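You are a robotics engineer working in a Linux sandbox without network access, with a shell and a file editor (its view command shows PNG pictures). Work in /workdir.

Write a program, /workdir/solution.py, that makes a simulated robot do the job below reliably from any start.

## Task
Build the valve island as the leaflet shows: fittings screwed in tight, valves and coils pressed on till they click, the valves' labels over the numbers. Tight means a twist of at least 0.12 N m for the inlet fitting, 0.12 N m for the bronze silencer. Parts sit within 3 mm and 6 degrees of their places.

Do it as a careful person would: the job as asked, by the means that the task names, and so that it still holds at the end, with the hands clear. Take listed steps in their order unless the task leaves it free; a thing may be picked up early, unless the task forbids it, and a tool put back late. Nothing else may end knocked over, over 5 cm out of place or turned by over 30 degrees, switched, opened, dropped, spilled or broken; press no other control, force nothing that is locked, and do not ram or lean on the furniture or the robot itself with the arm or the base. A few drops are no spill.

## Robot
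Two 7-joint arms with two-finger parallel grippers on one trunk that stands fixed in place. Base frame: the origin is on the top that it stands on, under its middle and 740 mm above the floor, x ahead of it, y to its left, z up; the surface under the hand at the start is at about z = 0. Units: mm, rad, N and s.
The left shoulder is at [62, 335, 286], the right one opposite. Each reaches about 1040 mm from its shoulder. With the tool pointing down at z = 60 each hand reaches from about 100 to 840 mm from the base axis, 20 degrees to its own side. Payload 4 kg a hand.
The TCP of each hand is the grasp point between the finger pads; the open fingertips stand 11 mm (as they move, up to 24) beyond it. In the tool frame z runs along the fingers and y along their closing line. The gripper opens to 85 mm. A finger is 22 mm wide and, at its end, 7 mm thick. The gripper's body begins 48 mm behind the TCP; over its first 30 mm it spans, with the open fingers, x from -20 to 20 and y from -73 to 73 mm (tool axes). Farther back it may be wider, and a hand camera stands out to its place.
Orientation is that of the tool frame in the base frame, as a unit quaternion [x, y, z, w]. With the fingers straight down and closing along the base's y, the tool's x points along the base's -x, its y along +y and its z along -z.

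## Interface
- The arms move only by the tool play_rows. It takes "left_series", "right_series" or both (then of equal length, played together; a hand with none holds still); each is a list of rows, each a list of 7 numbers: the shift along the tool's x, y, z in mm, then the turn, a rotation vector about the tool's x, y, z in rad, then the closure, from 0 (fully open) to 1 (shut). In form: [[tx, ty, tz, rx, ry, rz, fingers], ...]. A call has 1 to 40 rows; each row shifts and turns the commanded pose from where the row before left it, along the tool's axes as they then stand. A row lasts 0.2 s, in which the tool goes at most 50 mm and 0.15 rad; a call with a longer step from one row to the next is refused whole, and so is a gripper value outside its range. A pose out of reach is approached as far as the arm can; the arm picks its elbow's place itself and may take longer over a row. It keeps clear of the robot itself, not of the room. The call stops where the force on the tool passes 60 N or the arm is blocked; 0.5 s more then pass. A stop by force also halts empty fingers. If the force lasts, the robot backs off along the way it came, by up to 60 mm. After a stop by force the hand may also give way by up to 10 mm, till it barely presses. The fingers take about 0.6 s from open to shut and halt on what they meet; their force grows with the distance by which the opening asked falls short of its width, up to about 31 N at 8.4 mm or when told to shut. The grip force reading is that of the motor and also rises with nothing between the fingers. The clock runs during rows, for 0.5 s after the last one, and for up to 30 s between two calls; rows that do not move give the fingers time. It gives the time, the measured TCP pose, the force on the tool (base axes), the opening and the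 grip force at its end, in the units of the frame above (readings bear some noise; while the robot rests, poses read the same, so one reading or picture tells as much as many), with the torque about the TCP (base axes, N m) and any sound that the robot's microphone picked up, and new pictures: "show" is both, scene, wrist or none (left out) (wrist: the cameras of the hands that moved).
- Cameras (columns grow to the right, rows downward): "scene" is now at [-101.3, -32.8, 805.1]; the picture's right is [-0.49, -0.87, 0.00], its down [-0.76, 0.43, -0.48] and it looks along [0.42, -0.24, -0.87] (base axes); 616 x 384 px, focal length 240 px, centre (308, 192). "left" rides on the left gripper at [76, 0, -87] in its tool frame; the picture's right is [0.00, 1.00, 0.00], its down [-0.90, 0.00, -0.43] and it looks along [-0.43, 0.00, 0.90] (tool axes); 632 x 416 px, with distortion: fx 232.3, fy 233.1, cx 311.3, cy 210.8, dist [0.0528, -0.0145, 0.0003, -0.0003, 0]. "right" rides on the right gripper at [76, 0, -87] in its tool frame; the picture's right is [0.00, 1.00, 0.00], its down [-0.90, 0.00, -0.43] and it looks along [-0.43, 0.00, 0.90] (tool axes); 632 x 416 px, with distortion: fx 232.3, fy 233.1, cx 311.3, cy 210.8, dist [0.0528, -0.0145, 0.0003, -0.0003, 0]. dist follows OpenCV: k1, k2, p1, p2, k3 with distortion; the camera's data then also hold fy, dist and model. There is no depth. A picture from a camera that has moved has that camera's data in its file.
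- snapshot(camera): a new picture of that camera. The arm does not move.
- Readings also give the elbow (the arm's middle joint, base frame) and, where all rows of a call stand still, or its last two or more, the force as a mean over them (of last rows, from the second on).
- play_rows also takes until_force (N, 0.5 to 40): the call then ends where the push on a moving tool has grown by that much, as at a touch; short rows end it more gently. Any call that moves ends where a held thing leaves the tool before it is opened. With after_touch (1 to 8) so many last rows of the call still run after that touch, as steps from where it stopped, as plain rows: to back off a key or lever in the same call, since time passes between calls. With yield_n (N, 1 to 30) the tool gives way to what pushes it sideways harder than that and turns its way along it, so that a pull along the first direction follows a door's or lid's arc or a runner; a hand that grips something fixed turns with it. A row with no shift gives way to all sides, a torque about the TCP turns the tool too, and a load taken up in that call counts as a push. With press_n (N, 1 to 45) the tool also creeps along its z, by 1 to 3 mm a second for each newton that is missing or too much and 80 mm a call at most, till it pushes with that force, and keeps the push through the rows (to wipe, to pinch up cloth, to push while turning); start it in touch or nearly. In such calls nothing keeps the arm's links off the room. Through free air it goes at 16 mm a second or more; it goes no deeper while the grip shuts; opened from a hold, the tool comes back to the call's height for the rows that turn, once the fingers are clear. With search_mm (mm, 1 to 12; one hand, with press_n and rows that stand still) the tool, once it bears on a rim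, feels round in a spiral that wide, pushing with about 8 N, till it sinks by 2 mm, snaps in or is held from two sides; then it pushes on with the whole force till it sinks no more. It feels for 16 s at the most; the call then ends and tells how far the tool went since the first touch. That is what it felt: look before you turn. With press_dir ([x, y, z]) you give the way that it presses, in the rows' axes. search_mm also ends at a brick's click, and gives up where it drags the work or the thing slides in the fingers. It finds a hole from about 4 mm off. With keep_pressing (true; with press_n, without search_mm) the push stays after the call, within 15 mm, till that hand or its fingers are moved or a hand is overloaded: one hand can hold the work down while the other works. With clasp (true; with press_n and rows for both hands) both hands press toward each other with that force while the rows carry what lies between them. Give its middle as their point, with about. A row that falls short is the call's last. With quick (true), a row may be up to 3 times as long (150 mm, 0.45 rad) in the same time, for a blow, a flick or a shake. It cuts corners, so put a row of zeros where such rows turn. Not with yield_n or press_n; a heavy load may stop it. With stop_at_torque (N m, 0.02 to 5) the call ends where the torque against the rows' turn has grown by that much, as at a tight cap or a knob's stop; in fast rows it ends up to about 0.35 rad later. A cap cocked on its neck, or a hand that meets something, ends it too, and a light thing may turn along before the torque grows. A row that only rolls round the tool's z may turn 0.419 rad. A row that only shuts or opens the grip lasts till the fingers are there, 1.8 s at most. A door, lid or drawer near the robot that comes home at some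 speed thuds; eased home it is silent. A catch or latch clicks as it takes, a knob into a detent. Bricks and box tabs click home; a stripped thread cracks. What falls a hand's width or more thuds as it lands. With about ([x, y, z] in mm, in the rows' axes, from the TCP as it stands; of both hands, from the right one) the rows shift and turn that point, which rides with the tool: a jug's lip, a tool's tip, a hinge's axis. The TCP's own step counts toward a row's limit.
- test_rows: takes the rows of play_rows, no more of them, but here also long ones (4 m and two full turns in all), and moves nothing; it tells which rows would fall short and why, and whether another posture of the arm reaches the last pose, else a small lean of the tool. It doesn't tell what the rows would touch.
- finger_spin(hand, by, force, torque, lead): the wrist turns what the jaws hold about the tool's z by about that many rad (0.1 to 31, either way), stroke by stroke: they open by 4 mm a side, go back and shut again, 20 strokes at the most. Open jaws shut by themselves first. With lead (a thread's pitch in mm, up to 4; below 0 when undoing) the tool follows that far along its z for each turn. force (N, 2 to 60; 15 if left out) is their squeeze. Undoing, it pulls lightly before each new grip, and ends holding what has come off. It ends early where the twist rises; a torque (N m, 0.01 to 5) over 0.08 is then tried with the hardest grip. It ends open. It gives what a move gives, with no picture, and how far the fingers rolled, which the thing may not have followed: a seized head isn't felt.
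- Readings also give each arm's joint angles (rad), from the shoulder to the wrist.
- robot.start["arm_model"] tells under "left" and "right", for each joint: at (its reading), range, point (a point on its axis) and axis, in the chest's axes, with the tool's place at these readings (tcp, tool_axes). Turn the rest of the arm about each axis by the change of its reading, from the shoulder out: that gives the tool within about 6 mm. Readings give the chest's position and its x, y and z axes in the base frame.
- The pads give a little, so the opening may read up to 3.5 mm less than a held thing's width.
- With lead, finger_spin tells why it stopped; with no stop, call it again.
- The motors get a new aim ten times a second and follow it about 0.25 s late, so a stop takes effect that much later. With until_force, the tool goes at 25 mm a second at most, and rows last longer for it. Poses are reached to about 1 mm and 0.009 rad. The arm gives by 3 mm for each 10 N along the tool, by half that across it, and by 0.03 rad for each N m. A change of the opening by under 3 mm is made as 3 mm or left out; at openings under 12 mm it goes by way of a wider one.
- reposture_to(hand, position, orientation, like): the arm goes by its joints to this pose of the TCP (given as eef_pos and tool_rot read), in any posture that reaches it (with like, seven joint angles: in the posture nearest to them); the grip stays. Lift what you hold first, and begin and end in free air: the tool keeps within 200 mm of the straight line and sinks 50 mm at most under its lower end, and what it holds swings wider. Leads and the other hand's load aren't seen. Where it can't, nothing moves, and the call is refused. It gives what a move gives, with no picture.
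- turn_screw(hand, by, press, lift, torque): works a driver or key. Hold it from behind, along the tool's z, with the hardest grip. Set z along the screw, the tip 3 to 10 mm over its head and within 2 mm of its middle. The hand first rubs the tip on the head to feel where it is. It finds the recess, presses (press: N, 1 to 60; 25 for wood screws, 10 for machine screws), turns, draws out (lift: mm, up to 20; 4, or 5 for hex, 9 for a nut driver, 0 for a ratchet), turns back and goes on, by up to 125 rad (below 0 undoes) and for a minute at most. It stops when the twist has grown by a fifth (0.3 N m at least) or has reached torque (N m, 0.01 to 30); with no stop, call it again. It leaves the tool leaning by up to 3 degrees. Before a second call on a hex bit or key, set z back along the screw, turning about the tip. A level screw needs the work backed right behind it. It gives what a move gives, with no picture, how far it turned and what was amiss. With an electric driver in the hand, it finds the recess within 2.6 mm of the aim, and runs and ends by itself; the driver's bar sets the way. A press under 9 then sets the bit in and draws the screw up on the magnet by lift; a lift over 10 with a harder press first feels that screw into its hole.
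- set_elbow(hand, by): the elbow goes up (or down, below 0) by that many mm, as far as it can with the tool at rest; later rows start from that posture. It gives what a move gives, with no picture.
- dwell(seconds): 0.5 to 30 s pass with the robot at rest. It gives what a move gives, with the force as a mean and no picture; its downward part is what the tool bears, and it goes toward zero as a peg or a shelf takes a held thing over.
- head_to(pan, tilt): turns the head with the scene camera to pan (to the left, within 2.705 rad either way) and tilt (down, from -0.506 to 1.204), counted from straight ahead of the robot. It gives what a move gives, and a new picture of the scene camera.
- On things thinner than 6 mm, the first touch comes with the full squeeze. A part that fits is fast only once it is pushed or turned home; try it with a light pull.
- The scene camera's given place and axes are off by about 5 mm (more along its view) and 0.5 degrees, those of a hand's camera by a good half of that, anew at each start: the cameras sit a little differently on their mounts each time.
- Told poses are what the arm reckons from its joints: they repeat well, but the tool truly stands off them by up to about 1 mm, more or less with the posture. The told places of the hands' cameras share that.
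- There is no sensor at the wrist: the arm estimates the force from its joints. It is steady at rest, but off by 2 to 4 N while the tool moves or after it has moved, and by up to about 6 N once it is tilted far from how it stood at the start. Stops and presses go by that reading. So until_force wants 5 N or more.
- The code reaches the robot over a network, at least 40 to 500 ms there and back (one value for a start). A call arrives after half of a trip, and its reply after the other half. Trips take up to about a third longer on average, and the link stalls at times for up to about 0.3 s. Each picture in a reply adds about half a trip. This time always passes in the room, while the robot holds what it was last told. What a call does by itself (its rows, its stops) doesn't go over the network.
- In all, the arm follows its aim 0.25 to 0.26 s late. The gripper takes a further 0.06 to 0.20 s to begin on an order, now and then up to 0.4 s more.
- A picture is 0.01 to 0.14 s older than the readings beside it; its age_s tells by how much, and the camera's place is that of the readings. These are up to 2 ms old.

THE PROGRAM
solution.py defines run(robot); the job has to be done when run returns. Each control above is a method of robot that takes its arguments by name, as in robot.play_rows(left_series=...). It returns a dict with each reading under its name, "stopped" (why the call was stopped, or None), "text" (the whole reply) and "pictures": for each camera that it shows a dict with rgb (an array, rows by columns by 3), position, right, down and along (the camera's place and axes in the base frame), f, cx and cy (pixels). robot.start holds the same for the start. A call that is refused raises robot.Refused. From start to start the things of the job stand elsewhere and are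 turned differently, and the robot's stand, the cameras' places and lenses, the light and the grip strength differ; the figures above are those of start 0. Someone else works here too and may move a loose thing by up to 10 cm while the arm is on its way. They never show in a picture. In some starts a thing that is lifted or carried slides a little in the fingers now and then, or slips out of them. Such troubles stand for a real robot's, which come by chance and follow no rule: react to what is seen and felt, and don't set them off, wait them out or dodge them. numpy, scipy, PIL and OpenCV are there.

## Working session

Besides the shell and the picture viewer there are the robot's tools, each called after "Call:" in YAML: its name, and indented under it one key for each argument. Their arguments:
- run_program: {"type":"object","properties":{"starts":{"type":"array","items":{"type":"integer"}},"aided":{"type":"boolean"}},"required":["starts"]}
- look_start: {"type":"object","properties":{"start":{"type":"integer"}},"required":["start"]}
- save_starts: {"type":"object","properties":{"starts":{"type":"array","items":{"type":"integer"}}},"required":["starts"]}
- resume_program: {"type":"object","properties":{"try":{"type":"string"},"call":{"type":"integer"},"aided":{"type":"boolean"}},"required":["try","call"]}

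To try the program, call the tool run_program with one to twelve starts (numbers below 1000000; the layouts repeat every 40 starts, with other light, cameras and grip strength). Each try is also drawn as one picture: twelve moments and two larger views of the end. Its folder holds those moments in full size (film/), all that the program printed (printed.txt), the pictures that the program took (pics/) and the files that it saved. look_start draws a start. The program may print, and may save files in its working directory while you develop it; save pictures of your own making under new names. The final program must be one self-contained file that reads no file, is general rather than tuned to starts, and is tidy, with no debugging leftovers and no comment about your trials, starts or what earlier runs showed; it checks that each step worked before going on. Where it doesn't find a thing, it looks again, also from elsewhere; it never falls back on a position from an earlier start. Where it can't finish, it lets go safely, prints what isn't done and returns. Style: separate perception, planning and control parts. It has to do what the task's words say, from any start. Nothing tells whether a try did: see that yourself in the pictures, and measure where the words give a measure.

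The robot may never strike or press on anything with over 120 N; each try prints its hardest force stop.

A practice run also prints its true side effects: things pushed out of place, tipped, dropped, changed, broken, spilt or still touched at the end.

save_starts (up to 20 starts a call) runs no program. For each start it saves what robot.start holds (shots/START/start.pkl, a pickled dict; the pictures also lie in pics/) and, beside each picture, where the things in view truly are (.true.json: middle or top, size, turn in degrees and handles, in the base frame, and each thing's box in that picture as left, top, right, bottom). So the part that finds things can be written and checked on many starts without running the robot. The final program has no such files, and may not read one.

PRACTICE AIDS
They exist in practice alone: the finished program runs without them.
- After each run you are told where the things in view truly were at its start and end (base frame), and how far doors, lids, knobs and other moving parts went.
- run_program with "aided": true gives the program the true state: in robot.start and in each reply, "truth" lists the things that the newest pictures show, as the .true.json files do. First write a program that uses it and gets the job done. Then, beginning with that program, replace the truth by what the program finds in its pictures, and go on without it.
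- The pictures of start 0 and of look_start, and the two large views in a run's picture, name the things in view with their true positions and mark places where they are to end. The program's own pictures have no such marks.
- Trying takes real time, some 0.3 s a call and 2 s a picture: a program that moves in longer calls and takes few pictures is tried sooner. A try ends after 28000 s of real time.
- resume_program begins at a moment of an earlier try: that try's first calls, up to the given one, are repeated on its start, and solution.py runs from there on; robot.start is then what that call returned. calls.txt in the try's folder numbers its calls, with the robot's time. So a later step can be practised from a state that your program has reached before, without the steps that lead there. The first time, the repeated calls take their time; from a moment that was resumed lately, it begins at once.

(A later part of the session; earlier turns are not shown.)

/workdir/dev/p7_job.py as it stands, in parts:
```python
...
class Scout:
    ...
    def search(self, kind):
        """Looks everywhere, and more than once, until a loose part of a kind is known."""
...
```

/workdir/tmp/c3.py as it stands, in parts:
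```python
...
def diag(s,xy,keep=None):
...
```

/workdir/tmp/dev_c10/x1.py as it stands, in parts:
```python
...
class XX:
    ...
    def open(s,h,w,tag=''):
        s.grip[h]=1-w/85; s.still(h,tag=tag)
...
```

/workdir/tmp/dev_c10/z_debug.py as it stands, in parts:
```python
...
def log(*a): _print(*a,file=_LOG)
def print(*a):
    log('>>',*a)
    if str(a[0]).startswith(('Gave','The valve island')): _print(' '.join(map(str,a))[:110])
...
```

```bash
cd /workdir && sed -n 385,402p runs/033_start127/log.txt | cut -c1-170; sed -n 418,432p runs/033_start127/log.txt | cut -c1-170; echo; sed -n 440,480p runs/033_start161/log.txt | cut -c1-190; echo; sed -n 190,215p runs/033_start196/log.txt | cut -c1-190
```

```text
  320 1009 repo r [ 228.2 -723.   100.9] w 35.7 F [-0.7, -0.7, 0.5]
  321 view r [ 276.1 -804.2  163.7] cpu 124
  322 1011 play r [ 224.3 -720.7   84.1] w 35.7 F [0.2, -0.8, 2.2]
  323 1015 play r [ 218.  -709.1   37.8] w 35.7 F [0.0, -0.6, 2.9] {'until_force': 7}
  324 1016 play r [ 217.9 -709.3   38. ] w 20.1 F [-0.5, -0.9, 2.8]
  325 1018 play r [ 217.9 -710.   103.2] w 20.1 F [-0.3, -1.0, -1.2]
  326 1022 repo r [ 271.3 -334.3  173.4] w 20.1 F [-0.5, -0.4, -0.4]
  327 1023 play r [ 271.1 -333.9  132.8] w 20.1 F [-0.8, -0.2, 1.2]
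  328 view r [ 365.2 -334.3  196. ] cpu 124
    in hand [-2.6  0.   2.3] tip -0 paint 0.88 edge 0.57 share 1.00
    place off [-0.2 -1.3  0. ]
PUT red valve [ 265.8 -335.5   30. ] z[0.0, 0.0, 1.0] x0 tool [ 274.2 -335.5   69.6] z[-0.26, -0.0, -0.97] x0 red valve at station 1
  329 1025 play r [ 273.4 -335.3  122.3] w 20.1 F [-0.4, 0.2, 0.4]
  330 1027 play r [ 273.9 -335.3   89.3] w 20.1 F [0.3, 0.6, 0.3]
  331 1028 play r [ 274.5 -335.4   74.8] w 20.1 F [-0.9, -1.6, 1.1] {'until_force': 7} stopped in row 6 (right hand): the force on the tool changed by as much as was aske
  332 1030 play r [ 274.6 -335.3   74.8] w 20.1 F [-1.0, -0.9, 1.8] {'until_force': 7} stopped in row 2 (right hand): the force on the tool changed by as much as was aske
  333 1032 play r [ 274.8 -335.3   74.8] w 20.1 F [-2.7, -0.9, 25.1] {'press_n': 27}
  334 1034 play r [ 274.7 -334.2   74.9] w 20.1 F [-1.2, -9.8, 25.4] {'press_n': 27}
  349 1088 repo r [ 274.9 -334.3  134.6] w 20.1 F [0.3, -1.0, -0.9]
  350 view r [ 369.  -334.7  197.7] cpu 126
    in hand [-0.1 -0.   0. ] tip -0 paint 0.88 edge 0.53 share 1.00
    place off [-0.4 -1.4  0. ]
PUT red valve [ 265.7 -335.6   30. ] z[0.0, 0.0, 1.0] x-0 tool [ 274.2 -335.6   69.6] z[-0.26, 0.0, -0.97] x-0 red valve at station 1
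  351 1091 play r [ 274.1 -335.5  122.4] w 20.1 F [-0.7, -1.1, 1.1]
  352 1092 play r [ 273.8 -335.4   89.5] w 20.1 F [0.8, -0.5, 1.4]
  353 1094 play r [ 274.5 -335.3   73.5] w 20.1 F [0.5, 0.0, 1.3] {'until_force': 7} stopped in row 6 (right hand): the force on the tool changed by as much as was asked;
  354 1095 play r [ 274.5 -335.5   73.5] w 20.1 F [-0.1, 0.1, 0.9] {'until_force': 7} stopped in row 2 (right hand): the force on the tool changed by as much as was asked
  355 1097 play r [ 274.6 -335.5   73.5] w 20.1 F [-1.7, -0.1, 24.2] {'press_n': 27}
  356 1100 play r [ 274.6 -334.6   73.3] w 20.1 F [-2.2, -9.8, 24.3] {'press_n': 27}
  357 1103 play r [ 275.  -335.9   73.4] w 20.1 F [-1.7, 9.7, 25.0] {'press_n': 27}
  358 1107 play r [ 275.3 -331.4   73.4] w 20.1 F [-0.3, -10.3, 27.9] {'press_n': 27}
  359 1113 play r [ 275.6 -340.1   73.2] w 20.1 F [0.3, 9.1, 24.6] {'press_n': 27}
  360 1117 play r [ 277.3 -337.9   73.1] w 20.1 F [-6.4, -7.6, 27.8] {'press_n': 27}

SEARCH yellow valve
TAKE yellow valve [424.4  53.2  10. ] z[-0.99, 0.11, 0.0] x84 right tool [376.9  84.4  28.4] z[0.57, -0.06, -0.82] x-6 w 9 16 -> upright [255. 295.   0.] label 2.6 cpu 157
  378 1191 play r [340.6  77.8 125.8] w 24.8 F [0.9, 0.6, -0.2]
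  379 1192 repo r [339.5  89.1 121. ] w 24.8 F [0.8, -1.3, 0.0]
  380 1193 play r [339.9  88.   81. ] w 24.8 F [1.9, -0.1, -0.1]
  381 view r [353.7  87.4 191.2] cpu 157
  382 1196 play r [349.   86.1  67.1] w 24.8 F [1.4, -1.7, 1.8]
  383 1199 play r [376.7  84.2  27.2] w 24.8 F [0.5, -0.8, 2.8] {'until_force': 7}
  384 1200 play r [376.5  84.1  28.1] w 8.8 F [0.9, -1.1, 2.8]
  385 1202 play r [376.3  83.7  92.9] w 8.8 F [-0.2, 0.8, 0.3]
  386 1209 repo r [287.1 292.7 445. ] w 8.8 F [-0.3, -0.3, -0.5]
  387 1210 play r [286.4 292.1 327.7] w 0.0 F [1.7, -0.7, 1.2] stopped in row 6 (right hand): the held thing left the tool; the commanded pose is now the measured one {'heard': 'thud'}
>> Setback: the right hand fell short: stopped in row 6 (right hand): the held thing left the tool; the commanded pose is now the measured one
    forget yellow valve [277.  308.4 314.5]
  388 1212 play r [286.3 292.1 327.5] w 16.0 F [1.7, -0.8, 1.1]
  389 view r [342.3 197.2 313.9] cpu 158
    found [('yellow valve', 'u', [176.0, 425.0], 0.28)] doubted []
SEARCH yellow valve
TAKE yellow valve [176.  424.7   0. ] z[0.0, 0.0, 1.0] x169 left tool [153.3 443.6  53.9] z[-0.11, -0.56, -0.82] x-101 w 9 16 -> upright [ 495. -365.    0.] label 0.0 cpu 160
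  391 1216 play l [-127.8  600.8  359.6] w 24.8 F [0.8, 1.0, -0.1]
  392 1219 repo r [ 471.2 -250.9  372.6] w 16.0 F [0.1, -0.7, 0.8]
  393 1223 repo r [ 119.5 -489.   379.7] w 16.0 F [2.2, 0.2, -0.2]
  394 1226 repo r [-127.8 -600.9  359.5] w 16.0 F [1.4, 2.0, 2.7]
  395 1240 repo l [160.4 480.1 107.2] w 24.8 F [-0.8, -0.1, 1.2]
  396 view l [157.7 465.5 226.2] cpu 161
    found [('yellow valve', 'u', [172.0, 427.0], 0.3)] doubted []
  397 1243 play l [154.2 472.9  92.9] w 24.8 F [0.1, 1.5, -0.5]
  398 1246 play l [148.7 445.3  53.7] w 24.8 F [-0.6, 0.6, 1.1] {'until_force': 7}
  399 1248 play l [148.8 445.6  53.8] w 0.0 F [-0.6, 0.6, 1.1]
    forget yellow valve [171.5 427.1  23. ]
>> Setback: the fingers missed the yellow valve
  400 1249 play l [148.8 445.5  53.7] w 16.0 F [-0.6, 0.6, 1.1]
  401 1250 play l [154.6 474.2  94.6] w 16.0 F [-2.3, -0.3, -0.2]
  402 view l [151.9 459.6 213.6] cpu 163
SEARCH yellow valve
TAKE yellow valve [171.7 426.7   0. ] z[0.0, 0.0, 1.0] x-12 left tool [182.1 424.5  35.6] z[-0.49, 0.1, -0.87] x-12 w 20 16 -> upright [255. 295.   0.] label 0.0 cpu 165
  404 1254 play l [154.7 474.3  94.8] w 36.0 F [-1.8, 0.0, -0.5]
  405 1262 repo l [213.5 417.8 131.7] w 36.0 F [-0.7, 0.6, 1.3]
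  406 1263 play l [213.4 417.9  91.6] w 36.0 F [-0.3, -0.2, -0.9]
  407 view l [325.  394.8 129. ] cpu 165
  408 1265 play l [206.6 418.7  76.7] w 36.0 F [-0.6, 0.1, 0.8]

  161 584 play r [ 374.9 -271.4   27.8] w 23.1 F [2.1, -0.5, 4.3] {'until_force': 7}
  162 585 play r [ 374.8 -271.5   27.7] w 23.1 F [2.3, -0.3, 4.1] {'until_force': 7} stopped in row 4 (right hand): the force on the tool changed by as much as was asked; the commanded pose 
  163 586 play r [ 374.8 -271.5   27.7] w 30.3 F [2.2, -0.3, 3.2]
  164 588 play r [ 374.9 -330.6   55.5] w 30.3 F [1.2, -0.2, 3.0]
  165 view r [ 373.  -376.   160.7] cpu 65
TAKE silencer [ 374.5 -256.5    0. ] z[0.0, 0.0, 1.0] x-60 left tool [ 375.6 -255.9   35.7] z[-0.05, -0.03, -1.0] x-150 w 23 16 -> seat [ 240. -373.   22.] label inf cpu 67
  167 591 play l [-128.3  600.9  360.1] w 39.4 F [0.2, -0.5, 0.5]
  168 593 play r [ 374.5 -330.    95.7] w 30.3 F [1.5, 0.4, 1.0]
  169 595 repo r [ 180.3 -631.9  150.7] w 30.3 F [1.6, 1.3, 0.0]
  170 597 repo r [-128.3 -600.4  360.5] w 30.3 F [0.5, 0.4, 0.0]
  171 602 repo l [304.8 573.3 360.5] w 39.4 F [0.9, 1.4, -0.6]
  172 606 repo l [353.9 122.7 360. ] w 39.4 F [0.4, 0.7, -1.3]
  173 610 repo l [ 378.  -254.3  100. ] w 39.4 F [0.6, -0.8, 0.0]
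  174 view l [ 317.2 -287.6  193.8] cpu 68
    forget silencer [ 374.5 -256.5   21.8]
    found [('silencer', 'l', [382.0, -355.0], 0.39)] doubted []
    forget silencer [ 374.5 -256.5   21.8]
>> Setback: the silencer is not where it was
  175 view l [ 317.2 -287.6  193.8] cpu 70
    found [('silencer', 'l', [386.0, -378.0], 0.39)] doubted [('silencer', [382.0, -355.0])]
SEARCH silencer
TAKE silencer [ 384.9 -356.5   13.9] z[0.06, -0.99, -0.12] x30 right tool [ 386.9 -388.    27.8] z[-0.03, 0.53, -0.85] x-86 w 23 16 -> upright [ 375. -255.    0.] label inf cpu 75
  177 619 play r [-127.9 -600.7  360.2] w 39.4 F [1.1, 0.4, -0.3]
  178 623 repo l [354.  123.1 360.1] w 39.4 F [0.7, 0.3, -1.7]
  179 627 repo l [304.  573.2 360.2] w 39.4 F [-0.6, 1.1, -0.7]
  180 632 repo l [-129.2  600.6  360. ] w 39.4 F [0.9, -0.8, 0.2]
```

```bash
cd /workdir && sed -n 402,415p runs/033_start127/log.txt | cut -c1-120;  sed -n 433,445p runs/033_start127/log.txt | cut -c1-150; python3 - <<'E'
import re,glob
for f in sorted(glob.glob('runs/03[23]*/log.txt')):
    L=open(f).read().split('\n'); o=[]
    for i,l in enumerate(L):
        m=re.match(r'PUT (\w+ valve|coil) \[.*?\] z.* tool \[(.*?)\] .* station \d$',l)
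        if m:
            n=0
            for k in L[i+3:i+30]:
                if "'press_n': 3}" in k or 'Setback' in k: break
                n+= "press_n" in k
            ih=[k for k in L[i-4:i] if 'in hand' in k]
            v=re.search(r'\[(.*?)\]',ih[-1]).group(1).split()
            if n>1: o.append('%s%d(%s,%s)'%(m.group(1)[0],n,v[0],v[2]))
    print(f[5:17],' '.join(o))
E
```

```text
  334 1034 play r [ 274.7 -334.2   74.9] w 20.1 F [-1.2, -9.8, 25.4] {'press_n': 27}
  335 1037 play r [ 274.8 -335.4   74.8] w 20.1 F [-1.1, 9.6, 25.2] {'press_n': 27}
  336 1042 play r [ 275.  -330.2   74.9] w 20.1 F [-1.9, -8.5, 27.6] {'press_n': 27}
  337 1047 play r [ 275.5 -339.8   74.4] w 20.1 F [-0.5, 7.6, 26.9] {'press_n': 27}
  338 1051 play r [ 278.  -336.9   74.4] w 20.1 F [-5.2, -7.0, 25.0] {'press_n': 27}
  339 1056 play r [ 276.  -335.9   74.7] w 20.1 F [8.6, -2.5, 25.9] {'press_n': 27}
  340 1059 play r [ 276.1 -335.9   74.7] w 20.1 F [1.1, -3.0, 32.9] {'press_n': 34}
  341 1061 play r [ 275.9 -335.2   74.4] w 20.1 F [0.5, -13.4, 32.3] {'press_n': 34}
  342 1064 play r [ 276.1 -335.8   74.3] w 20.1 F [0.6, 5.8, 32.9] {'press_n': 34}
  343 1069 play r [ 276.  -331.3   74.1] w 20.1 F [0.2, -13.2, 33.2] {'press_n': 34}
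  344 1074 play r [ 275.4 -338.5   74.1] w 20.1 F [-0.2, 11.9, 33.7] {'press_n': 34}
  345 1078 play r [ 276.3 -337.2   73.9] w 20.1 F [-5.3, -10.1, 31.0] {'press_n': 34}
  346 1083 play r [ 275.5 -336.6   73.8] w 20.1 F [8.8, -8.5, 31.2] {'press_n': 34}
  347 1086 play r [ 271.5 -334.6   72. ] w 20.1 F [-0.7, -1.9, 3.0] {'press_n': 3}
  361 1121 play r [ 275.8 -336.9   73.2] w 20.1 F [8.3, -5.3, 25.9] {'press_n': 27}
  362 1124 play r [ 276.2 -336.9   73. ] w 20.1 F [0.8, -5.0, 33.7] {'press_n': 34}
  363 1127 play r [ 276.  -335.5   73.1] w 20.1 F [1.0, -13.3, 33.8] {'press_n': 34}
  364 1130 play r [ 275.9 -336.    73. ] w 20.1 F [2.2, 6.6, 33.8] {'press_n': 34}
  365 1134 play r [ 275.9 -332.1   72.9] w 20.1 F [-0.1, -11.8, 32.8] {'press_n': 34}
  366 1140 play r [ 275.5 -339.8   72.5] w 20.1 F [1.4, 9.2, 33.1] {'press_n': 34}
  367 1144 play r [ 276.4 -338.2   72.7] w 20.1 F [-5.2, -10.2, 31.5] {'press_n': 34}
  368 1148 play r [ 270.6 -334.6   65.3] w 20.1 F [2.2, -0.7, 27.9] {'press_n': 34} {'heard': 'snap'}
  369 1151 play r [ 270.7 -334.6   65.4] w 20.1 F [-2.8, -1.3, 2.5] {'press_n': 3}
  370 1152 play r [ 272.3 -334.2   65.4] w 27.3 F [-0.3, 0.2, 0.7]
  371 1154 play r [ 289.1 -334.2  127.8] w 27.3 F [0.1, -0.6, 0.7]
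  372 view r [ 383.2 -334.6  190.8] cpu 127
>> The red valve at station 1 is fitted.
032_start110 r2(-1.4,1.1) b3(-0.5,0.8) y3(-0.4,3.9) g5(-0.5,1.1) c2(-0.1,-0.4) c2(-0.1,-0.4)
032_start111 b2(-0.6,-1.1) o2(-1.7,9.)
032_start114 r2(-1.4,2.1) w2(-0.4,0.2) b2(-1.4,-0.2) y2(-1.6,1.3) g3(-1.8,1.1) c2(0.1,0.2) c2(0.1,0.2)
032_start121 r2(-0.1,3.4) w2(0.2,0.5) b2(0.5,0.1) y2(-0.9,1.1) g2(-0.5,0.7) o2(-1.,0.9) c2(-0.1,-0.3) c2(0.,0.1) c2(0.1,0.4)
032_start123 b4(-0.5,0.6) y2(-0.2,0.8) o2(-0.2,0.6)
032_start125 r14(0.4,0.7) r14(-0.6,-0.8) w14(-0.9,0.4) w14(-0.7,-0.7) w2(-0.6,0.5) b14(-1.7,0.4) b14(-0.2,0.5) b14(-0.3,0.3) b14(0.2,-1.5)
032_start126 w2(-1.1,0.7) b2(0.3,-0.5) y2(-0.3,0.4) g2(-0.8,1.4) o2(-0.5,1.2) c2(-0.,-0.1) c2(-0.1,-0.2) c2(-0.1,-0.3)
032_start127 b8(-1.5,2.1) c2(-0.3,-1.) c2(-0.2,-0.6) c2(-0.2,-0.6)
032_start132 r2(-0.5,-0.1) w2(-1.2,0.5) b2(-0.8,0.8) y3(-0.5,0.4) g3(-0.1,0.1) o2(-1.,1.4) c2(-0.2,-0.6) c2(-0.1,-0.4) c2(-0.1,-0.4) c2(-0.2,-0.6) c2(0.2,0.6)
032_start133 r3(-0.1,0.7) w3(0.5,0.1) b3(0.1,0.1) y3(-0.6,0.2) g2(-0.2,0.5) o2(-0.3,-0.8) c2(0.1,0.3) c2(-0.,-0.1)
032_start135 r3(-0.7,0.5) w3(0.2,-0.7) b2(-0.5,0.5) g2(-0.5,1.) o3(-0.3,0.3)
032_start79/ 
033_start125 w2(-1.8,-1.9) b2(-1.4,1.2) o3(-0.6,0.5) c2(-0.2,-0.6) c2(-0.3,-0.9)
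033_start127 r14(-2.6,2.3) r14(-0.1,0.) c2(-0.2,-0.8) c2(-0.3,-0.9) c2(-0.2,-0.7) c2(-0.1,-0.5) c2(-0.2,-0.8)
033_start161 r3(0.3,5.2) b3(0.2,2.7) o2(-0.6,0.9) c3(-0.1,-0.2)
033_start164 
033_start165 r2(-0.8,-0.3) y2(-1.5,0.9) g2(-0.3,0.8) o2(0.,-0.) c2(-0.1,-0.3) c2(-0.1,-0.4)
033_start166 w2(-1.1,1.) y2(-0.5,1.1) g2(-1.1,1.2) o2(-0.9,0.6) c2(-0.1,-0.3) c2(-0.2,-0.7) c2(0.,0.)
033_start167 r2(-1.1,0.8) c2(-0.1,-0.3)
033_start174 r2(0.9,0.3) w2(0.2,0.2) b2(1.4,5.) y2(-0.,0.1) g3(-0.9,0.6)
033_start176 r2(-0.6,0.4) y3(0.1,-0.3) g4(-1.6,1.2) o2(-0.4,0.2) c2(-0.2,-0.7) c2(-0.2,-0.8) c2(-0.,-0.) c2(0.1,0.3) c2(-0.1,-0.3) c2(0.3,1.)
033_start196 r2(-1.7,3.8) c2(-0.1,-0.5)
033_start199 g3(-0.3,0.2) o3(0.1,5.)
033_start79/ r3(-0.3,0.2) y2(-0.,0.7) o2(0.2,0.1)
```

```bash
cd /workdir && cat > tmp/m3.py <<'E'
import re,glob,numpy as np
R=[]
num=lambda s: np.array([float(x) for x in re.split('[ ,]+',s.strip())])
for f in sorted(glob.glob('runs/028*/log.txt')+glob.glob('runs/03[23]*/log.txt')):
    if 'start125' in f and '032' in f: continue
    L=open(f).read().split('\n')
    for i,l in enumerate(L):
        m=re.match(r'PUT (\w+ valve) \[(.*?)\] z.* tool \[(.*?)\] z\[(.*?)\] x(\S+) .* station \d$',l)
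        if not m: continue
        fin=None; n=0; first=None
        for k in L[i+3:i+30]:
            if 'Setback' in k: break
            if "until_force" in k: first=num(re.search(r'\[(.*?)\]',k).group(1))
            if "'press_n': 3}" in k: fin=num(re.search(r'\[(.*?)\]',k).group(1)); ok='Setback' not in L[L.index(k)+1]; break
            n+="press_n" in k
        if fin is None or not ok: continue
        j=max(k for k in range(i) if L[k].startswith('TAKE'))
        ih=[num(re.search(r'\[(.*?)\]',k).group(1)) for k in L[j:i] if 'in hand' in k]
        tip=[float(re.search(r'tip (\S+)',k).group(1)) for k in L[j:i] if 'in hand' in k]
        z=num(m.group(4)); yaw=np.radians(float(m.group(5))); s=np.sign(np.cos(yaw)); x=np.array([s*-z[2],0,s*z[0]])
        v=sum(ih); est=v[0]*x[0]+v[2]*z[0]; e=(fin-num(m.group(3)))
        R.append((s*est,s*e[0],v[0],v[2],s*z[0],n,e[1],e[2],sum(tip),int(re.search(r'start(\d+)',f).group(1)),first[2]-num(m.group(3))[2]))
R=np.array(R); np.set_printoptions(precision=2,suppress=True,linewidth=160)
print(len(R),'mean',R.mean(0),'\nsd',R.std(0))
A=np.c_[R[:,2],R[:,3],R[:,3]*R[:,4],R[:,4],np.ones(len(R))]; c=np.linalg.lstsq(A,R[:,1],rcond=None)[0]; print(c,(R[:,1]-A@c).std())
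print(R[np.argsort(-np.abs(R[:,1]))[:14]])
print(R[np.argsort(-np.hypot(R[:,2],R[:,3]))[:14]])
E
python3 tmp/m3.py
```

```text
198 mean [ -0.72  -0.63  -0.63   0.96  -0.08   1.97   0.11  -0.73  -0.02 122.36   5.45] 
sd [ 0.76  0.61  0.72  1.39  0.17  1.37  0.52  1.01  0.2  39.6   1.02]
[ 0.52 -0.06  0.42  0.38 -0.17] 0.43045346755800135
[[ -3.22  -3.5   -2.7    2.3   -0.26  14.     1.    -4.2    0.   127.     3.9 ]
 [ -2.    -2.7   -1.5    2.1   -0.26   8.     0.4   -2.4    0.   127.     5.5 ]
 [ -2.53  -2.4   -2.1    1.9   -0.26   5.     0.    -1.6    0.    70.     5.1 ]
 [ -1.4   -2.4   -1.4    2.9   -0.     1.    -0.2   -1.3    0.   111.     6.1 ]
 [ -1.4   -2.2   -1.2    0.9   -0.26   2.     1.    -0.9    0.    73.     5.9 ]
 [ -2.43  -2.1   -2.     1.9   -0.26   5.    -0.7   -1.4    0.    70.     4.9 ]
 [ -2.57  -1.9   -2.3    1.3   -0.26   1.    -0.5   -1.1    0.   127.     4.6 ]
 [ -1.41  -1.8   -0.7    1.6   -0.5    1.     0.4   -1.     0.   127.     5.  ]
 [ -1.89  -1.7   -1.6    1.3   -0.26   2.    -0.1   -1.     0.   114.     5.5 ]
 [ -1.76  -1.7   -1.6    0.8   -0.26   1.    -0.4   -0.6    0.   127.     5.3 ]
 [ -2.28  -1.7   -2.     1.3   -0.26   1.     0.    -0.8    0.   196.     5.4 ]
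 [ -2.69  -1.6   -2.4    1.4   -0.26   1.     0.2   -1.1    0.   126.     5.1 ]
 [ -2.16  -1.6   -1.8    1.6   -0.26   1.    -0.5    3.7    0.   161.     9.9 ]
 [ -2.18  -1.6   -1.9    1.3   -0.26   1.     0.    -1.     0.   127.     5.3 ]]
[[ -1.7   -1.4   -1.7    9.     0.     2.     0.6   -5.8    0.   111.     2.2 ]
 [ -1.6   -1.     0.2    6.9   -0.26   1.    -0.3   -1.4    0.   127.     4.8 ]
 [ -1.18  -0.8    0.5    6.4   -0.26   1.    -0.5   -1.6    0.   123.     5.2 ]
 [  0.4    0.3    0.4    5.5    0.     2.    -0.2    0.4    0.    75.     6.9 ]
 [ -0.19  -0.3   -0.4    5.3    0.04   1.    -0.1   -2.2   -2.   125.     4.4 ]
 [  0.3   -0.4    0.3    5.2    0.     3.    -0.1   -0.4    0.   161.     7.8 ]
 [  0.06   0.1    1.4    5.    -0.26   2.    -0.2   -0.2    0.   174.     6.7 ]
 [  0.1   -0.3    0.1    5.     0.     3.    -0.3   -0.8    0.   199.     6.9 ]
 [ -1.6   -0.9   -1.6    4.1    0.     2.     0.7   -4.     0.    78.     1.8 ]
 [ -1.7   -0.7   -1.7    3.8    0.     2.     0.1   -4.     0.   196.     2.3 ]
 [ -0.1   -0.4   -0.1    4.1    0.     3.    -0.2   -0.4    0.    75.     7.2 ]
 [ -0.3   -1.    -0.3    4.     0.     3.     0.7   -4.2    0.    71.     1.7 ]
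 [ -0.4   -0.5   -0.4    3.9    0.     3.     0.5   -0.7    0.   110.     5.7 ]
 [ -3.22  -3.5   -2.7    2.3   -0.26  14.     1.    -4.2    0.   127.     3.9 ]]
```

```bash
cd /workdir && cat >> tmp/m3.py <<'E'
a=np.array([.8,.6]); d=np.array([-.6,.8]); v=R[:,2:4]; cz=np.sqrt(1-R[:,4]**2)
for sx,sz,sd in [(1,2.2,100),(1,2.2,4),(1,2.2,3),(1,2.2,2),(1,3,3),(1,4,3),(1,4,100),(1,1.5,100),(0.7,2.2,2)]:
    P=np.diag([sx**2,sz**2]); N=0.09*np.outer(a,a)+sd**2*np.outer(d,d); w=v@(P@np.linalg.inv(P+N)).T
    est=w[:,0]*cz+w[:,1]*R[:,4]; e=R[:,1]-(R[:,0]-est); print(sx,sz,sd,'mean %.2f rms %.2f max'%(e.mean(),np.sqrt((e**2).mean())),np.sort(np.abs(e))[-5:])
print('now',np.sqrt((R[:,1]**2).mean()))
E
python3 tmp/m3.py | tail -10
```

```text
1 2.2 100 mean 0.12 rms 0.54 max [1.17 1.3  1.51 1.61 1.69]
1 2.2 4 mean 0.03 rms 0.49 max [1.07 1.11 1.26 1.36 1.41]
1 2.2 3 mean -0.02 rms 0.46 max [1.06 1.07 1.09 1.15 1.35]
1 2.2 2 mean -0.13 rms 0.46 max [1.22 1.27 1.33 1.35 1.36]
1 3 3 mean -0.04 rms 0.47 max [1.12 1.12 1.17 1.18 1.57]
1 4 3 mean -0.06 rms 0.49 max [1.15 1.16 1.19 1.24 1.7 ]
1 4 100 mean 0.10 rms 0.59 max [1.38 1.4  1.42 1.88 2.01]
1 1.5 100 mean 0.13 rms 0.58 max [1.51 1.54 1.78 1.78 2.4 ]
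0.7 2.2 2 mean -0.05 rms 0.47 max [1.12 1.12 1.15 1.22 1.58]
now 0.8764021953879452
```

```bash
cd /workdir && wc -l dev/*.py && cat build.sh && cat dev/p4*.py
```

```text
    31 dev/e1.py
    39 dev/e2.py
    24 dev/e3.py
     9 dev/e4.py
    23 dev/e5.py
    22 dev/e6.py
    30 dev/g1.py
   114 dev/p0_basics.py
   143 dev/p1_shapes.py
   265 dev/p2_things.py
   476 dev/p3_view.py
   368 dev/p4_bench.py
   537 dev/p5_plan.py
   191 dev/p6_control.py
   431 dev/p7_job.py
    44 dev/x0.py
    67 dev/x1.py
    94 dev/z_debug.py
  2908 total
#!/bin/sh
# ./build.sh [debug]
cd /workdir
cat dev/p[0-9]*.py > solution.py
[ "$1" = debug ] && cat dev/z_debug.py >> solution.py
python3 -m py_compile solution.py
# --- The bench as it is known ---------------------------------------------------------

CELL, MAP_CORNER, MAP_SIZE = 10.0, np.array([-400.0, -1100.0]), (140, 220)
CELLS = np.dstack([(np.indices(MAP_SIZE).transpose(1, 2, 0) + 0.5) * CELL + MAP_CORNER, np.zeros(MAP_SIZE)])
LEVELS, TALL, WALL = (25, 50, 80, 120, 170, 230), 290.0, 2000.0
SHARP = 1.75


def map_values(heights, points):
    """What a map of the bench, of any fineness, holds under these points."""
    cell = np.float32(CELL * MAP_SIZE[0] / len(heights))
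    rows, columns = (np.clip((points[..., k] - MAP_CORNER[k]) / cell, 0, heights.shape[k] - 1).astype(int)
                     for k in (0, 1))
    return heights[rows, columns]


def draw_heights(heights, things):
    """Raises a map of the bench to the tops of these things."""
    cell = CELL * MAP_SIZE[0] / len(heights)
    pieces = [carry(T, np.vstack([solid.low, solid.high])) for shape, T in things for solid in shape.solids]
    drawn = np.zeros_like(heights)
    for corners in sorted(pieces, key=lambda corners: corners[:, 2].max()):
        outline = np.int32(16 * ((corners[:, :2] - MAP_CORNER) / cell - 0.5))[:, ::-1]
        cv2.fillConvexPoly(drawn, cv2.convexHull(outline.copy()), float(corners[:, 2].max()), shift=4)
    return np.maximum(heights, drawn)


def widened(heights, cells):
    return cv2.dilate(heights, cv2.getStructuringElement(cv2.MORPH_ELLIPSE, (2 * cells + 1,) * 2))


def footprint(things, cells):
    """The cells under these things and within so many cells of them."""
    return widened(draw_heights(np.zeros(MAP_SIZE, np.float32), things), cells) > 0


def patches(mask, cells):
    """The parts of a map that are at least so many cells across."""
    core = cv2.erode(np.uint8(mask), np.ones((cells, cells)), anchor=(0, 0))
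    return cv2.dilate(core, np.ones((cells, cells)), anchor=(cells - 1, cells - 1)) > 0


def filled(heights, cells):
    """A map without its holes and gaps of less than so many cells across."""
    return cv2.morphologyEx(np.float32(heights), cv2.MORPH_CLOSE, np.ones((cells, cells)))


def around(place, reach):
    return np.linalg.norm((CELLS - place)[..., :2], axis=-1) < reach


def shaded(heights, eye, points):
    """Whether anything in a map of heights may stand between the eye and each point."""
    shares = np.linspace(0, 1, 40)[:, None, None] * min(1, TALL / eye[2])
    way = points + shares * (eye - points)
    return (way[..., 2] < map_values(heights, way)).any(0)


class Part:
    """A part as last seen. label is the evidence that its pose has the label at the right end."""

    def __init__(self, seen):
        self.kind, self.pose, self.scale, self.merit = seen.kind, seen.pose, seen.scale, seen.merit
        self.label = 0.0 if self.kind.stems else np.inf
        self.seat, self.hand, self.grasp = None, None, None
        self.failures, self.label_looks, self.is_vetted = Counter(), 0, False

    @property
    def middle(self):
        return carry(self.pose, self.kind.shape.middle)

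    def read_label(self, view):
        """Adds what the picture tells of a valve's ends; returns whether the pose had to be turned round."""
        if self.kind.stems:
            evidence = label_evidence if len(self.kind.stems) == 2 else stem_evidence
            self.label = min(self.label, 1.5) + evidence(view, self.kind, self.pose)
        if self.label >= 0:
            return False
        self.pose, self.label = self.pose @ turn(Z, np.pi), -self.label
        return True

    def overlaps(self, kind, T):
        corners = carry(inverse(self.pose) @ T, np.vstack([kind.shape.skin, kind.shape.middle]))
        return np.mean(self.kind.shape.depth(corners) < 1.0) > 0.1


class Bench:
    """The manifold, the rack and the parts, and maps of the rest.

    For each cell, ceiling is how high anything there may stand, bare whether the mat showed
    there at the last look, seen whether any look is still good, and sharpness that look's mm per pixel.
    """

    def __init__(self, robot_body):
        self.robot_body = robot_body
        self.manifold, self.rack, self.parts, self.lost = None, None, [], set()
        self.ceiling = np.float32(TALL * (CELLS[..., 0] > 0))
        self.bare, self.seen = np.zeros(MAP_SIZE, bool), CELLS[..., 0] < 0
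        self.sharpness = np.full(MAP_SIZE, np.inf)

    def fixtures(self):
        return [(shape, T) for shape, T in ((MANIFOLD, self.manifold), (RACK, self.rack)) if T is not None]

    def things(self, without=None):
        return self.fixtures() + [(part.kind.shape, part.pose) for part in self.parts if part is not without]

    def loose(self, kind=None):
        return [part for part in self.parts if not (part.seat or part.hand) and kind in (None, part.kind)]

    def unsure(self):
        return [part for part in self.loose() if part.merit < 0.25]

    def held(self):
        return next((part for part in self.parts if part.hand), None)

    def missing(self):
        return list(NEEDED - Counter(part.kind for part in self.parts))

    def is_filled(self, seat):
        return any(part.seat is seat for part in self.parts)

    def rack_places(self):
        """Where a fitting stands in each hole of the rack."""
        return [] if self.rack is None else [self.rack @ shift(*hole, RACK_TOP - THREAD) for hole in RACK_HOLES]

    def clutter(self):
        """The heights of the big things that have no part in the job."""
        rest = np.where(footprint(self.things() + self.robot_body, 1), np.float32(0), self.ceiling)
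        return filled(rest * widened(np.uint8(patches(rest > 0, 6)), 2), 3)

    def searched_area(self):
        """Where loose parts may lie: round the manifold, on the mat or not seen yet."""
        fixtures = footprint(self.fixtures(), 0)
        mat = (filled(self.bare | fixtures, 9) > 0) & ~fixtures
        near = (np.abs(carry(inverse(self.manifold), CELLS)[..., :2]) < (480, 620)).all(-1)
        return near & (mat & (self.clutter() == 0) | ~self.seen) & ~footprint(self.robot_body, 1)

    def strays(self):
        """Where something small lies that is not yet known."""
        if self.manifold is None:
            return np.zeros(MAP_SIZE, bool)
        unknown = (self.ceiling > 0) & self.searched_area() & ~footprint(self.things() + self.robot_body, 2)
        return patches(unknown, 2)

    def sighted_strays(self):
        return self.strays() & self.seen

    def unexplained(self):
        return self.strays() | patches(self.searched_area() & ~self.seen, 2)

    def hiding_places(self):
        """Where a part may rest on something: on the island, on the rack, and where most unknown things lie."""
        count, blobs = cv2.connectedComponents(np.uint8(self.sighted_strays()))
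        strays = sorted((CELLS[blobs == k] for k in range(1, count)), key=len, reverse=True)
        return ([carry(self.manifold, (0, y, DECK + 15)) for y in (-85, 85)]
                + [hole[:3, 3] for hole in self.rack_places()[1:2]] + [cells.mean(0) + 15 * Z for cells in strays[:4]])

    def obstacles(self):
        """The heights of all that is not a known thing, with a wall well short of the mat's far edge."""
        heights = np.maximum(self.clutter(), np.minimum(self.ceiling, 50) * self.strays())
        heights[CELLS[..., 0] > CELLS[self.bare, 0].max(initial=700) - 70] = WALL
        return heights

    def carve(self, view):
        """Updates the maps. Where the mat shows behind a point, nothing stands as high as that point."""
        clear, covered = (change(view.paints["mat"], np.ones((3, 3))) for change in (cv2.erode, cv2.dilate))

        def shown(points):
            steep = unit(view.eye - points)[..., 2] > 0.25
            steep[steep] = view.shows(view.on_bench(points[steep]))
            return steep

        showing, pixels = shown(CELLS), view.project(CELLS)
        bare = showing & (sample(clear, pixels) > 0.6)
        new = showing & self.bare & (sample(covered, pixels) < 0.15) & (view.scale(CELLS) < 4)
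        new[new] = ~shaded(widened(self.clutter(), 1), view.eye, CELLS[new])
        self.bare, self.seen = (self.bare | bare) & ~new, self.seen | showing
        self.ceiling[new], self.ceiling[bare] = TALL, 0
        for level in LEVELS:
            higher = self.ceiling > level
            points = CELLS[higher] + level * Z
            free = (sample(clear, view.project(points)) > 0.6) & shown(points)
            self.ceiling[higher] = np.where(free, level, self.ceiling[higher])

    def absorb(self, view):
        """Learns from a hand's picture; returns the loose parts that it bears out."""
        view.things = self.things()
        if self.rack is None:
            self.find_rack(view)
        confirmed, doubted = self.recheck(view)
        view.things = self.fixtures() + [(part.kind.shape, part.pose) for part in self.parts if part not in doubted]
        self.carve(view)
        confirmed += self.discover(view, doubted)
        view.things = self.things()
        for part in confirmed:
            part.read_label(view)
        near = (view.scale(CELLS) < SHARP) & view.frames(CELLS, 20)
        near[near] = view.shows(CELLS[near])
        self.sharpness[near] = np.minimum(self.sharpness[near], view.scale(CELLS[near]))
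        return confirmed

    def find_rack(self, view):
        rough, score = find_block(view, RACK, view.eye, 300)
        if score > 0.7 and view.scale(rough[:3, 3]) < SHARP:
            T, support = fit_block(view, RACK, rough)
            self.rack = T if support > 0.52 else None

    def recheck(self, view):
        """Sorts the loose parts that should show into those that do and those in doubt."""
        confirmed, doubted = [], []
        for part in self.loose():
            if view.scale(part.middle) > SHARP or not view.frames(part.middle, 12):
                continue
            seen = Sighting(view, part.kind, part.pose)
            if seen.share > 0.5 and (seen.scale < 1.1 * part.scale or not seen.credible):
                seen = sight(view, part.kind, part.pose)
                seen = polished(view, seen) if seen.merit < 0.6 else seen
                if seen.credible:
                    part.pose, part.scale, part.merit = seen.pose, seen.scale, seen.merit
            if seen.credible:
                confirmed.append(part)
            elif seen.share > 0.7 and seen.paint < 0.3:
                self.forget(part)
            elif seen.share > 0.7:
                doubted.append(part)
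        return confirmed, doubted

    def forget(self, part):
        """Drops a part that is no longer where it was; the bench round it wants a new look."""
        self.parts = [other for other in self.parts if other is not part]
        self.lost.add(part.kind)
        region = around(part.middle, 150) & self.searched_area()
        self.sharpness[region], self.seen[region] = np.inf, False

    def lift(self, part):
        """Notes that the place where a part lay is free."""
        self.ceiling[footprint([(part.kind.shape, part.pose)], 2) & (self.clutter() == 0)] = 0

    def is_possible(self, seen):
        """Whether a sighting keeps out of the bench and the manifold, and but for its holes out of the rack."""
        points = carry(seen.pose, seen.kind.shape.skin)
        sunk = (points[:, 2] < -4) | (MANIFOLD.depth(carry(inverse(self.manifold), points)) < -4)
        if self.rack is not None and not in_rack(seen.pose):
            sunk |= RACK.depth(carry(inverse(self.rack), points)) < -1.5
        return sunk.mean() < 0.08

    def discover(self, view, doubted):
        """Looks for the parts that are missing or unsure, and drops the entries that they replace."""
        unsure = doubted + self.unsure()
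        known = [part for part in self.parts if part not in unsure and not part.hand]
        kinds = [kind for kind in NEEDED if kind in self.missing() + [part.kind for part in unsure]]
        if not kinds:
            return []
        view.things = self.fixtures() + [(part.kind.shape, part.pose) for part in self.parts if part not in unsure]
        taken = draw_heights(np.zeros(np.multiply(MAP_SIZE, 2), np.float32),
                             self.fixtures() + [(part.kind.shape, part.pose) for part in known])
        grid = ground(view.eye, 360, 3, 14)
        allowed = ((view.scale(grid) < SHARP) & (map_values(taken, grid) == 0)
                   & map_values(self.searched_area(), grid))
        allowed[allowed] = view.shows(grid[allowed]) & ~shaded(self.clutter(), view.eye, grid[allowed])
        pixels = view.project(grid)
        sightings = [best_sighting(view, kind, seed) for kind in kinds
                     for seed in seeds(view, kind, grid, pixels, allowed)[:NEEDED[kind] + 2]]
        sightings += [sight(view, kind, place) for kind, place in product(kinds, self.rack_places())
                      if kind.family == "fitting" and view.scale(place[:3, 3]) < SHARP and view.frames(place[:3, 3])]
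        found = []
        sightings = [seen for seen in sightings if seen and seen.convincing and self.is_possible(seen)]
        for seen in sorted(sightings, key=lambda seen: -seen.merit):
            rivals = [part for part in self.parts if not part.hand and part.overlaps(seen.kind, seen.pose)
                      or part.kind is seen.kind and NEEDED[seen.kind] == 1]
            if all(part in doubted or part in unsure and part.merit < seen.merit for part in rivals):
                found.append(Part(seen))
                found[-1].failures = sum((part.failures for part in rivals), Counter())
                self.parts = [part for part in self.parts if part not in rivals] + found[-1:]
        return found

    def paint_clusters(self, views, kind, centre):
        """The places about a centre where pictures from different sides all show the paint of a kind's mark."""
        cells, paint = np.stack([ground(centre, 120, 4, z) for z in range(10, 100, 4)]), kind.mark.paint
        alike = [(part.kind.shape, part.pose) for part in self.parts if part.kind.mark.paint == paint]
        alike += [(shape, T) for shape, T in self.fixtures() if shape.solids[0].paint == paint]
        hull, places = np.ones(cells.shape[:-1]), []
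        for view in map(copy, views):
            view.things = alike
            hull *= view.likelihood(paint, view.project(cells)) * view.shows(view.on_bench(cells))
        hull = gaussian_filter(hull, 1.2)
        while hull.max() > 0.12 and len(places) < 5:
            place = cells.reshape(-1, 3)[hull.argmax()]
            for _ in range(3):
                near = np.linalg.norm(cells - place, axis=-1) < kind.shape.radius
                place = np.average(cells[near], 0, hull[near] ** 2)
            hull[near] = 0
            places.append(place)
        return places

    def discover_fallen(self, views, kind, centre):
        """Looks in pictures from different sides for a part that lies on or against the things about a place.

        A part of the manifold's own paint is sought all over the deck, by its edges.
        """
        places, reach = self.paint_clusters(views, kind, centre), 12
        sightings = [sight_anyhow(views, kind, place) for place in places]
        sightings += [weakest_sighting(views, kind, seen.pose)
                      for seen in (best_sighting(views[0], kind, place) for place in places) if seen]
        if kind.mark.paint == MANIFOLD.solids[0].paint:
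            places, reach = [centre + y * self.manifold[:3, 1] for y in (-55, 0, 55)], 30
        sightings += [sight_on_deck(views, kind, place, reach) for place in places
                      if place[2] > DECK and MANIFOLD.depth(carry(inverse(self.manifold), (*place[:2], DECK))) < 15]
        best = best_of(seen for seen in sightings if seen.credible and seen.merit > 0.2 and seen.edge > 0.35
                       and self.is_possible(seen) and not any(part.overlaps(kind, seen.pose) for part in self.parts))
        if best:
            self.parts.append(Part(best))
            for view in views:
                self.parts[-1].read_label(view)


def locate_seat(view, bench, shape):
    """The pose of the manifold or the rack as this picture has it, so that the hand's own errors cancel."""
    T = bench.manifold if shape is MANIFOLD else bench.rack
    pieces = [(view, shape, np.eye(4))]
    pieces += [(view, part.kind.shape, part.seat.place) for part in bench.parts
               if shape is MANIFOLD and part.seat and part.kind.family == "valve"]

    def fitted(start):
        return refine(pieces, lambda values: start @ twist((*values[:2], 0, 0, 0, values[2])),
                      (1.5, 1.5, 0.005), (2.5, 2, 1.5))

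    def support(fit):
        return sum(edge_fits(view, piece, fit @ place).sum() for _, piece, place in pieces)

    return max(map(fitted, [T] + likeliest_near(view, shape, T)), key=support)


def locate_in_hand(view, kind, tool, grasp):
    """A held part's pose, seeing whether it has slid or tipped between the pads.

    One picture tells little of a small part's distance, so its shift is put down to a slide
    along the fingers. A part counts as tipped only where that fits clearly better.
    """
    view, shape, is_small = copy(view), kind.shape, kind.family != "valve"
    view.robot, view.things = [(finger_outline(grasp.width), tool)], []
    expected = tool @ inverse(grasp.tool)
    gripped = best_roll(view, kind, expected)
    pivot = pose(tool[:3, :3], carry(gripped, shape.middle))

    def slid(motion):
        return pivot @ twist(motion) @ inverse(pivot) @ gripped

    def motion_of(T):
        moved = inverse(pivot) @ T @ inverse(gripped) @ pivot
        return np.r_[moved[:3, 3], rotation_between(np.eye(4), moved)]

    def best_fit(tips):
        trials = np.array([slid((x, 0, z, 0, tip, 0)) for x, z, tip in lattice((9, 0.75), (10, 2), (tips, 5 * DEG))])
        fits = [refine([(view, shape, np.eye(4))], lambda values: slid(motion_of(start) + values),
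                       (2, 0.4, 2, 0.001, 0.001 + tips / 6, 0.001), (3, 2, 1.5, 1.2))
                for start in [gripped] + likeliest(view, shape, gripped, trials, 4)]
        return max((edge_support(view, shape, T) - np.linalg.norm(motion_of(T)[:3] / (40, 40, 50)) - tips / 3,
                    tuple(motion_of(T))) for T in fits)

    rolls_instead = is_small and abs(grasp.tool[2, 1]) > 0.7
    x, y, z, _, tip, _ = max(map(best_fit, [0] if rolls_instead else [0, 20 * DEG]))[1]
    if is_small:
        across = unit(np.cross(carry(inverse(tool), pivot[:3, 3]) - HAND_CAMERA[:3, 3], Y))
        likely = across * (1, 0, 5)
        x, _, z = likely * ((x, y, z) @ across) / (likely @ across)
    return slid((x, y, z, 0, tip, 0)) @ inverse(gripped) @ expected
```

```bash
cd /workdir && cat tmp/m3.py && ls runs | tail -30
```

```text
import re,glob,numpy as np
R=[]
num=lambda s: np.array([float(x) for x in re.split('[ ,]+',s.strip())])
for f in sorted(glob.glob('runs/028*/log.txt')+glob.glob('runs/03[23]*/log.txt')):
    if 'start125' in f and '032' in f: continue
    L=open(f).read().split('\n')
    for i,l in enumerate(L):
        m=re.match(r'PUT (\w+ valve) \[(.*?)\] z.* tool \[(.*?)\] z\[(.*?)\] x(\S+) .* station \d$',l)
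        if not m: continue
        fin=None; n=0; first=None
        for k in L[i+3:i+30]:
            if 'Setback' in k: break
            if "until_force" in k: first=num(re.search(r'\[(.*?)\]',k).group(1))
            if "'press_n': 3}" in k: fin=num(re.search(r'\[(.*?)\]',k).group(1)); ok='Setback' not in L[L.index(k)+1]; break
            n+="press_n" in k
        if fin is None or not ok: continue
        j=max(k for k in range(i) if L[k].startswith('TAKE'))
        ih=[num(re.search(r'\[(.*?)\]',k).group(1)) for k in L[j:i] if 'in hand' in k]
        tip=[float(re.search(r'tip (\S+)',k).group(1)) for k in L[j:i] if 'in hand' in k]
        z=num(m.group(4)); yaw=np.radians(float(m.group(5))); s=np.sign(np.cos(yaw)); x=np.array([s*-z[2],0,s*z[0]])
        v=sum(ih); est=v[0]*x[0]+v[2]*z[0]; e=(fin-num(m.group(3)))
        R.append((s*est,s*e[0],v[0],v[2],s*z[0],n,e[1],e[2],sum(tip),int(re.search(r'start(\d+)',f).group(1)),first[2]-num(m.group(3))[2]))
R=np.array(R); np.set_printoptions(precision=2,suppress=True,linewidth=160)
print(len(R),'mean',R.mean(0),'\nsd',R.std(0))
A=np.c_[R[:,2],R[:,3],R[:,3]*R[:,4],R[:,4],np.ones(len(R))]; c=np.linalg.lstsq(A,R[:,1],rcond=None)[0]; print(c,(R[:,1]-A@c).std())
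print(R[np.argsort(-np.abs(R[:,1]))[:14]])
print(R[np.argsort(-np.hypot(R[:,2],R[:,3]))[:14]])
a=np.array([.8,.6]); d=np.array([-.6,.8]); v=R[:,2:4]; cz=np.sqrt(1-R[:,4]**2)
for sx,sz,sd in [(1,2.2,100),(1,2.2,4),(1,2.2,3),(1,2.2,2),(1,3,3),(1,4,3),(1,4,100),(1,1.5,100),(0.7,2.2,2)]:
    P=np.diag([sx**2,sz**2]); N=0.09*np.outer(a,a)+sd**2*np.outer(d,d); w=v@(P@np.linalg.inv(P+N)).T
    est=w[:,0]*cz+w[:,1]*R[:,4]; e=R[:,1]-(R[:,0]-est); print(sx,sz,sd,'mean %.2f rms %.2f max'%(e.mean(),np.sqrt((e**2).mean())),np.sort(np.abs(e))[-5:])
print('now',np.sqrt((R[:,1]**2).mean()))
029_start5029
030_start5029
031_start5016
032_start110
032_start111
032_start114
032_start121
032_start123
032_start125
032_start126
032_start127
032_start132
032_start133
032_start135
032_start79
033_start125
033_start127
033_start161
033_start164
033_start165
033_start166
033_start167
033_start174
033_start176
033_start196
033_start199
033_start79
034_start174
035_start174
036_start174
```

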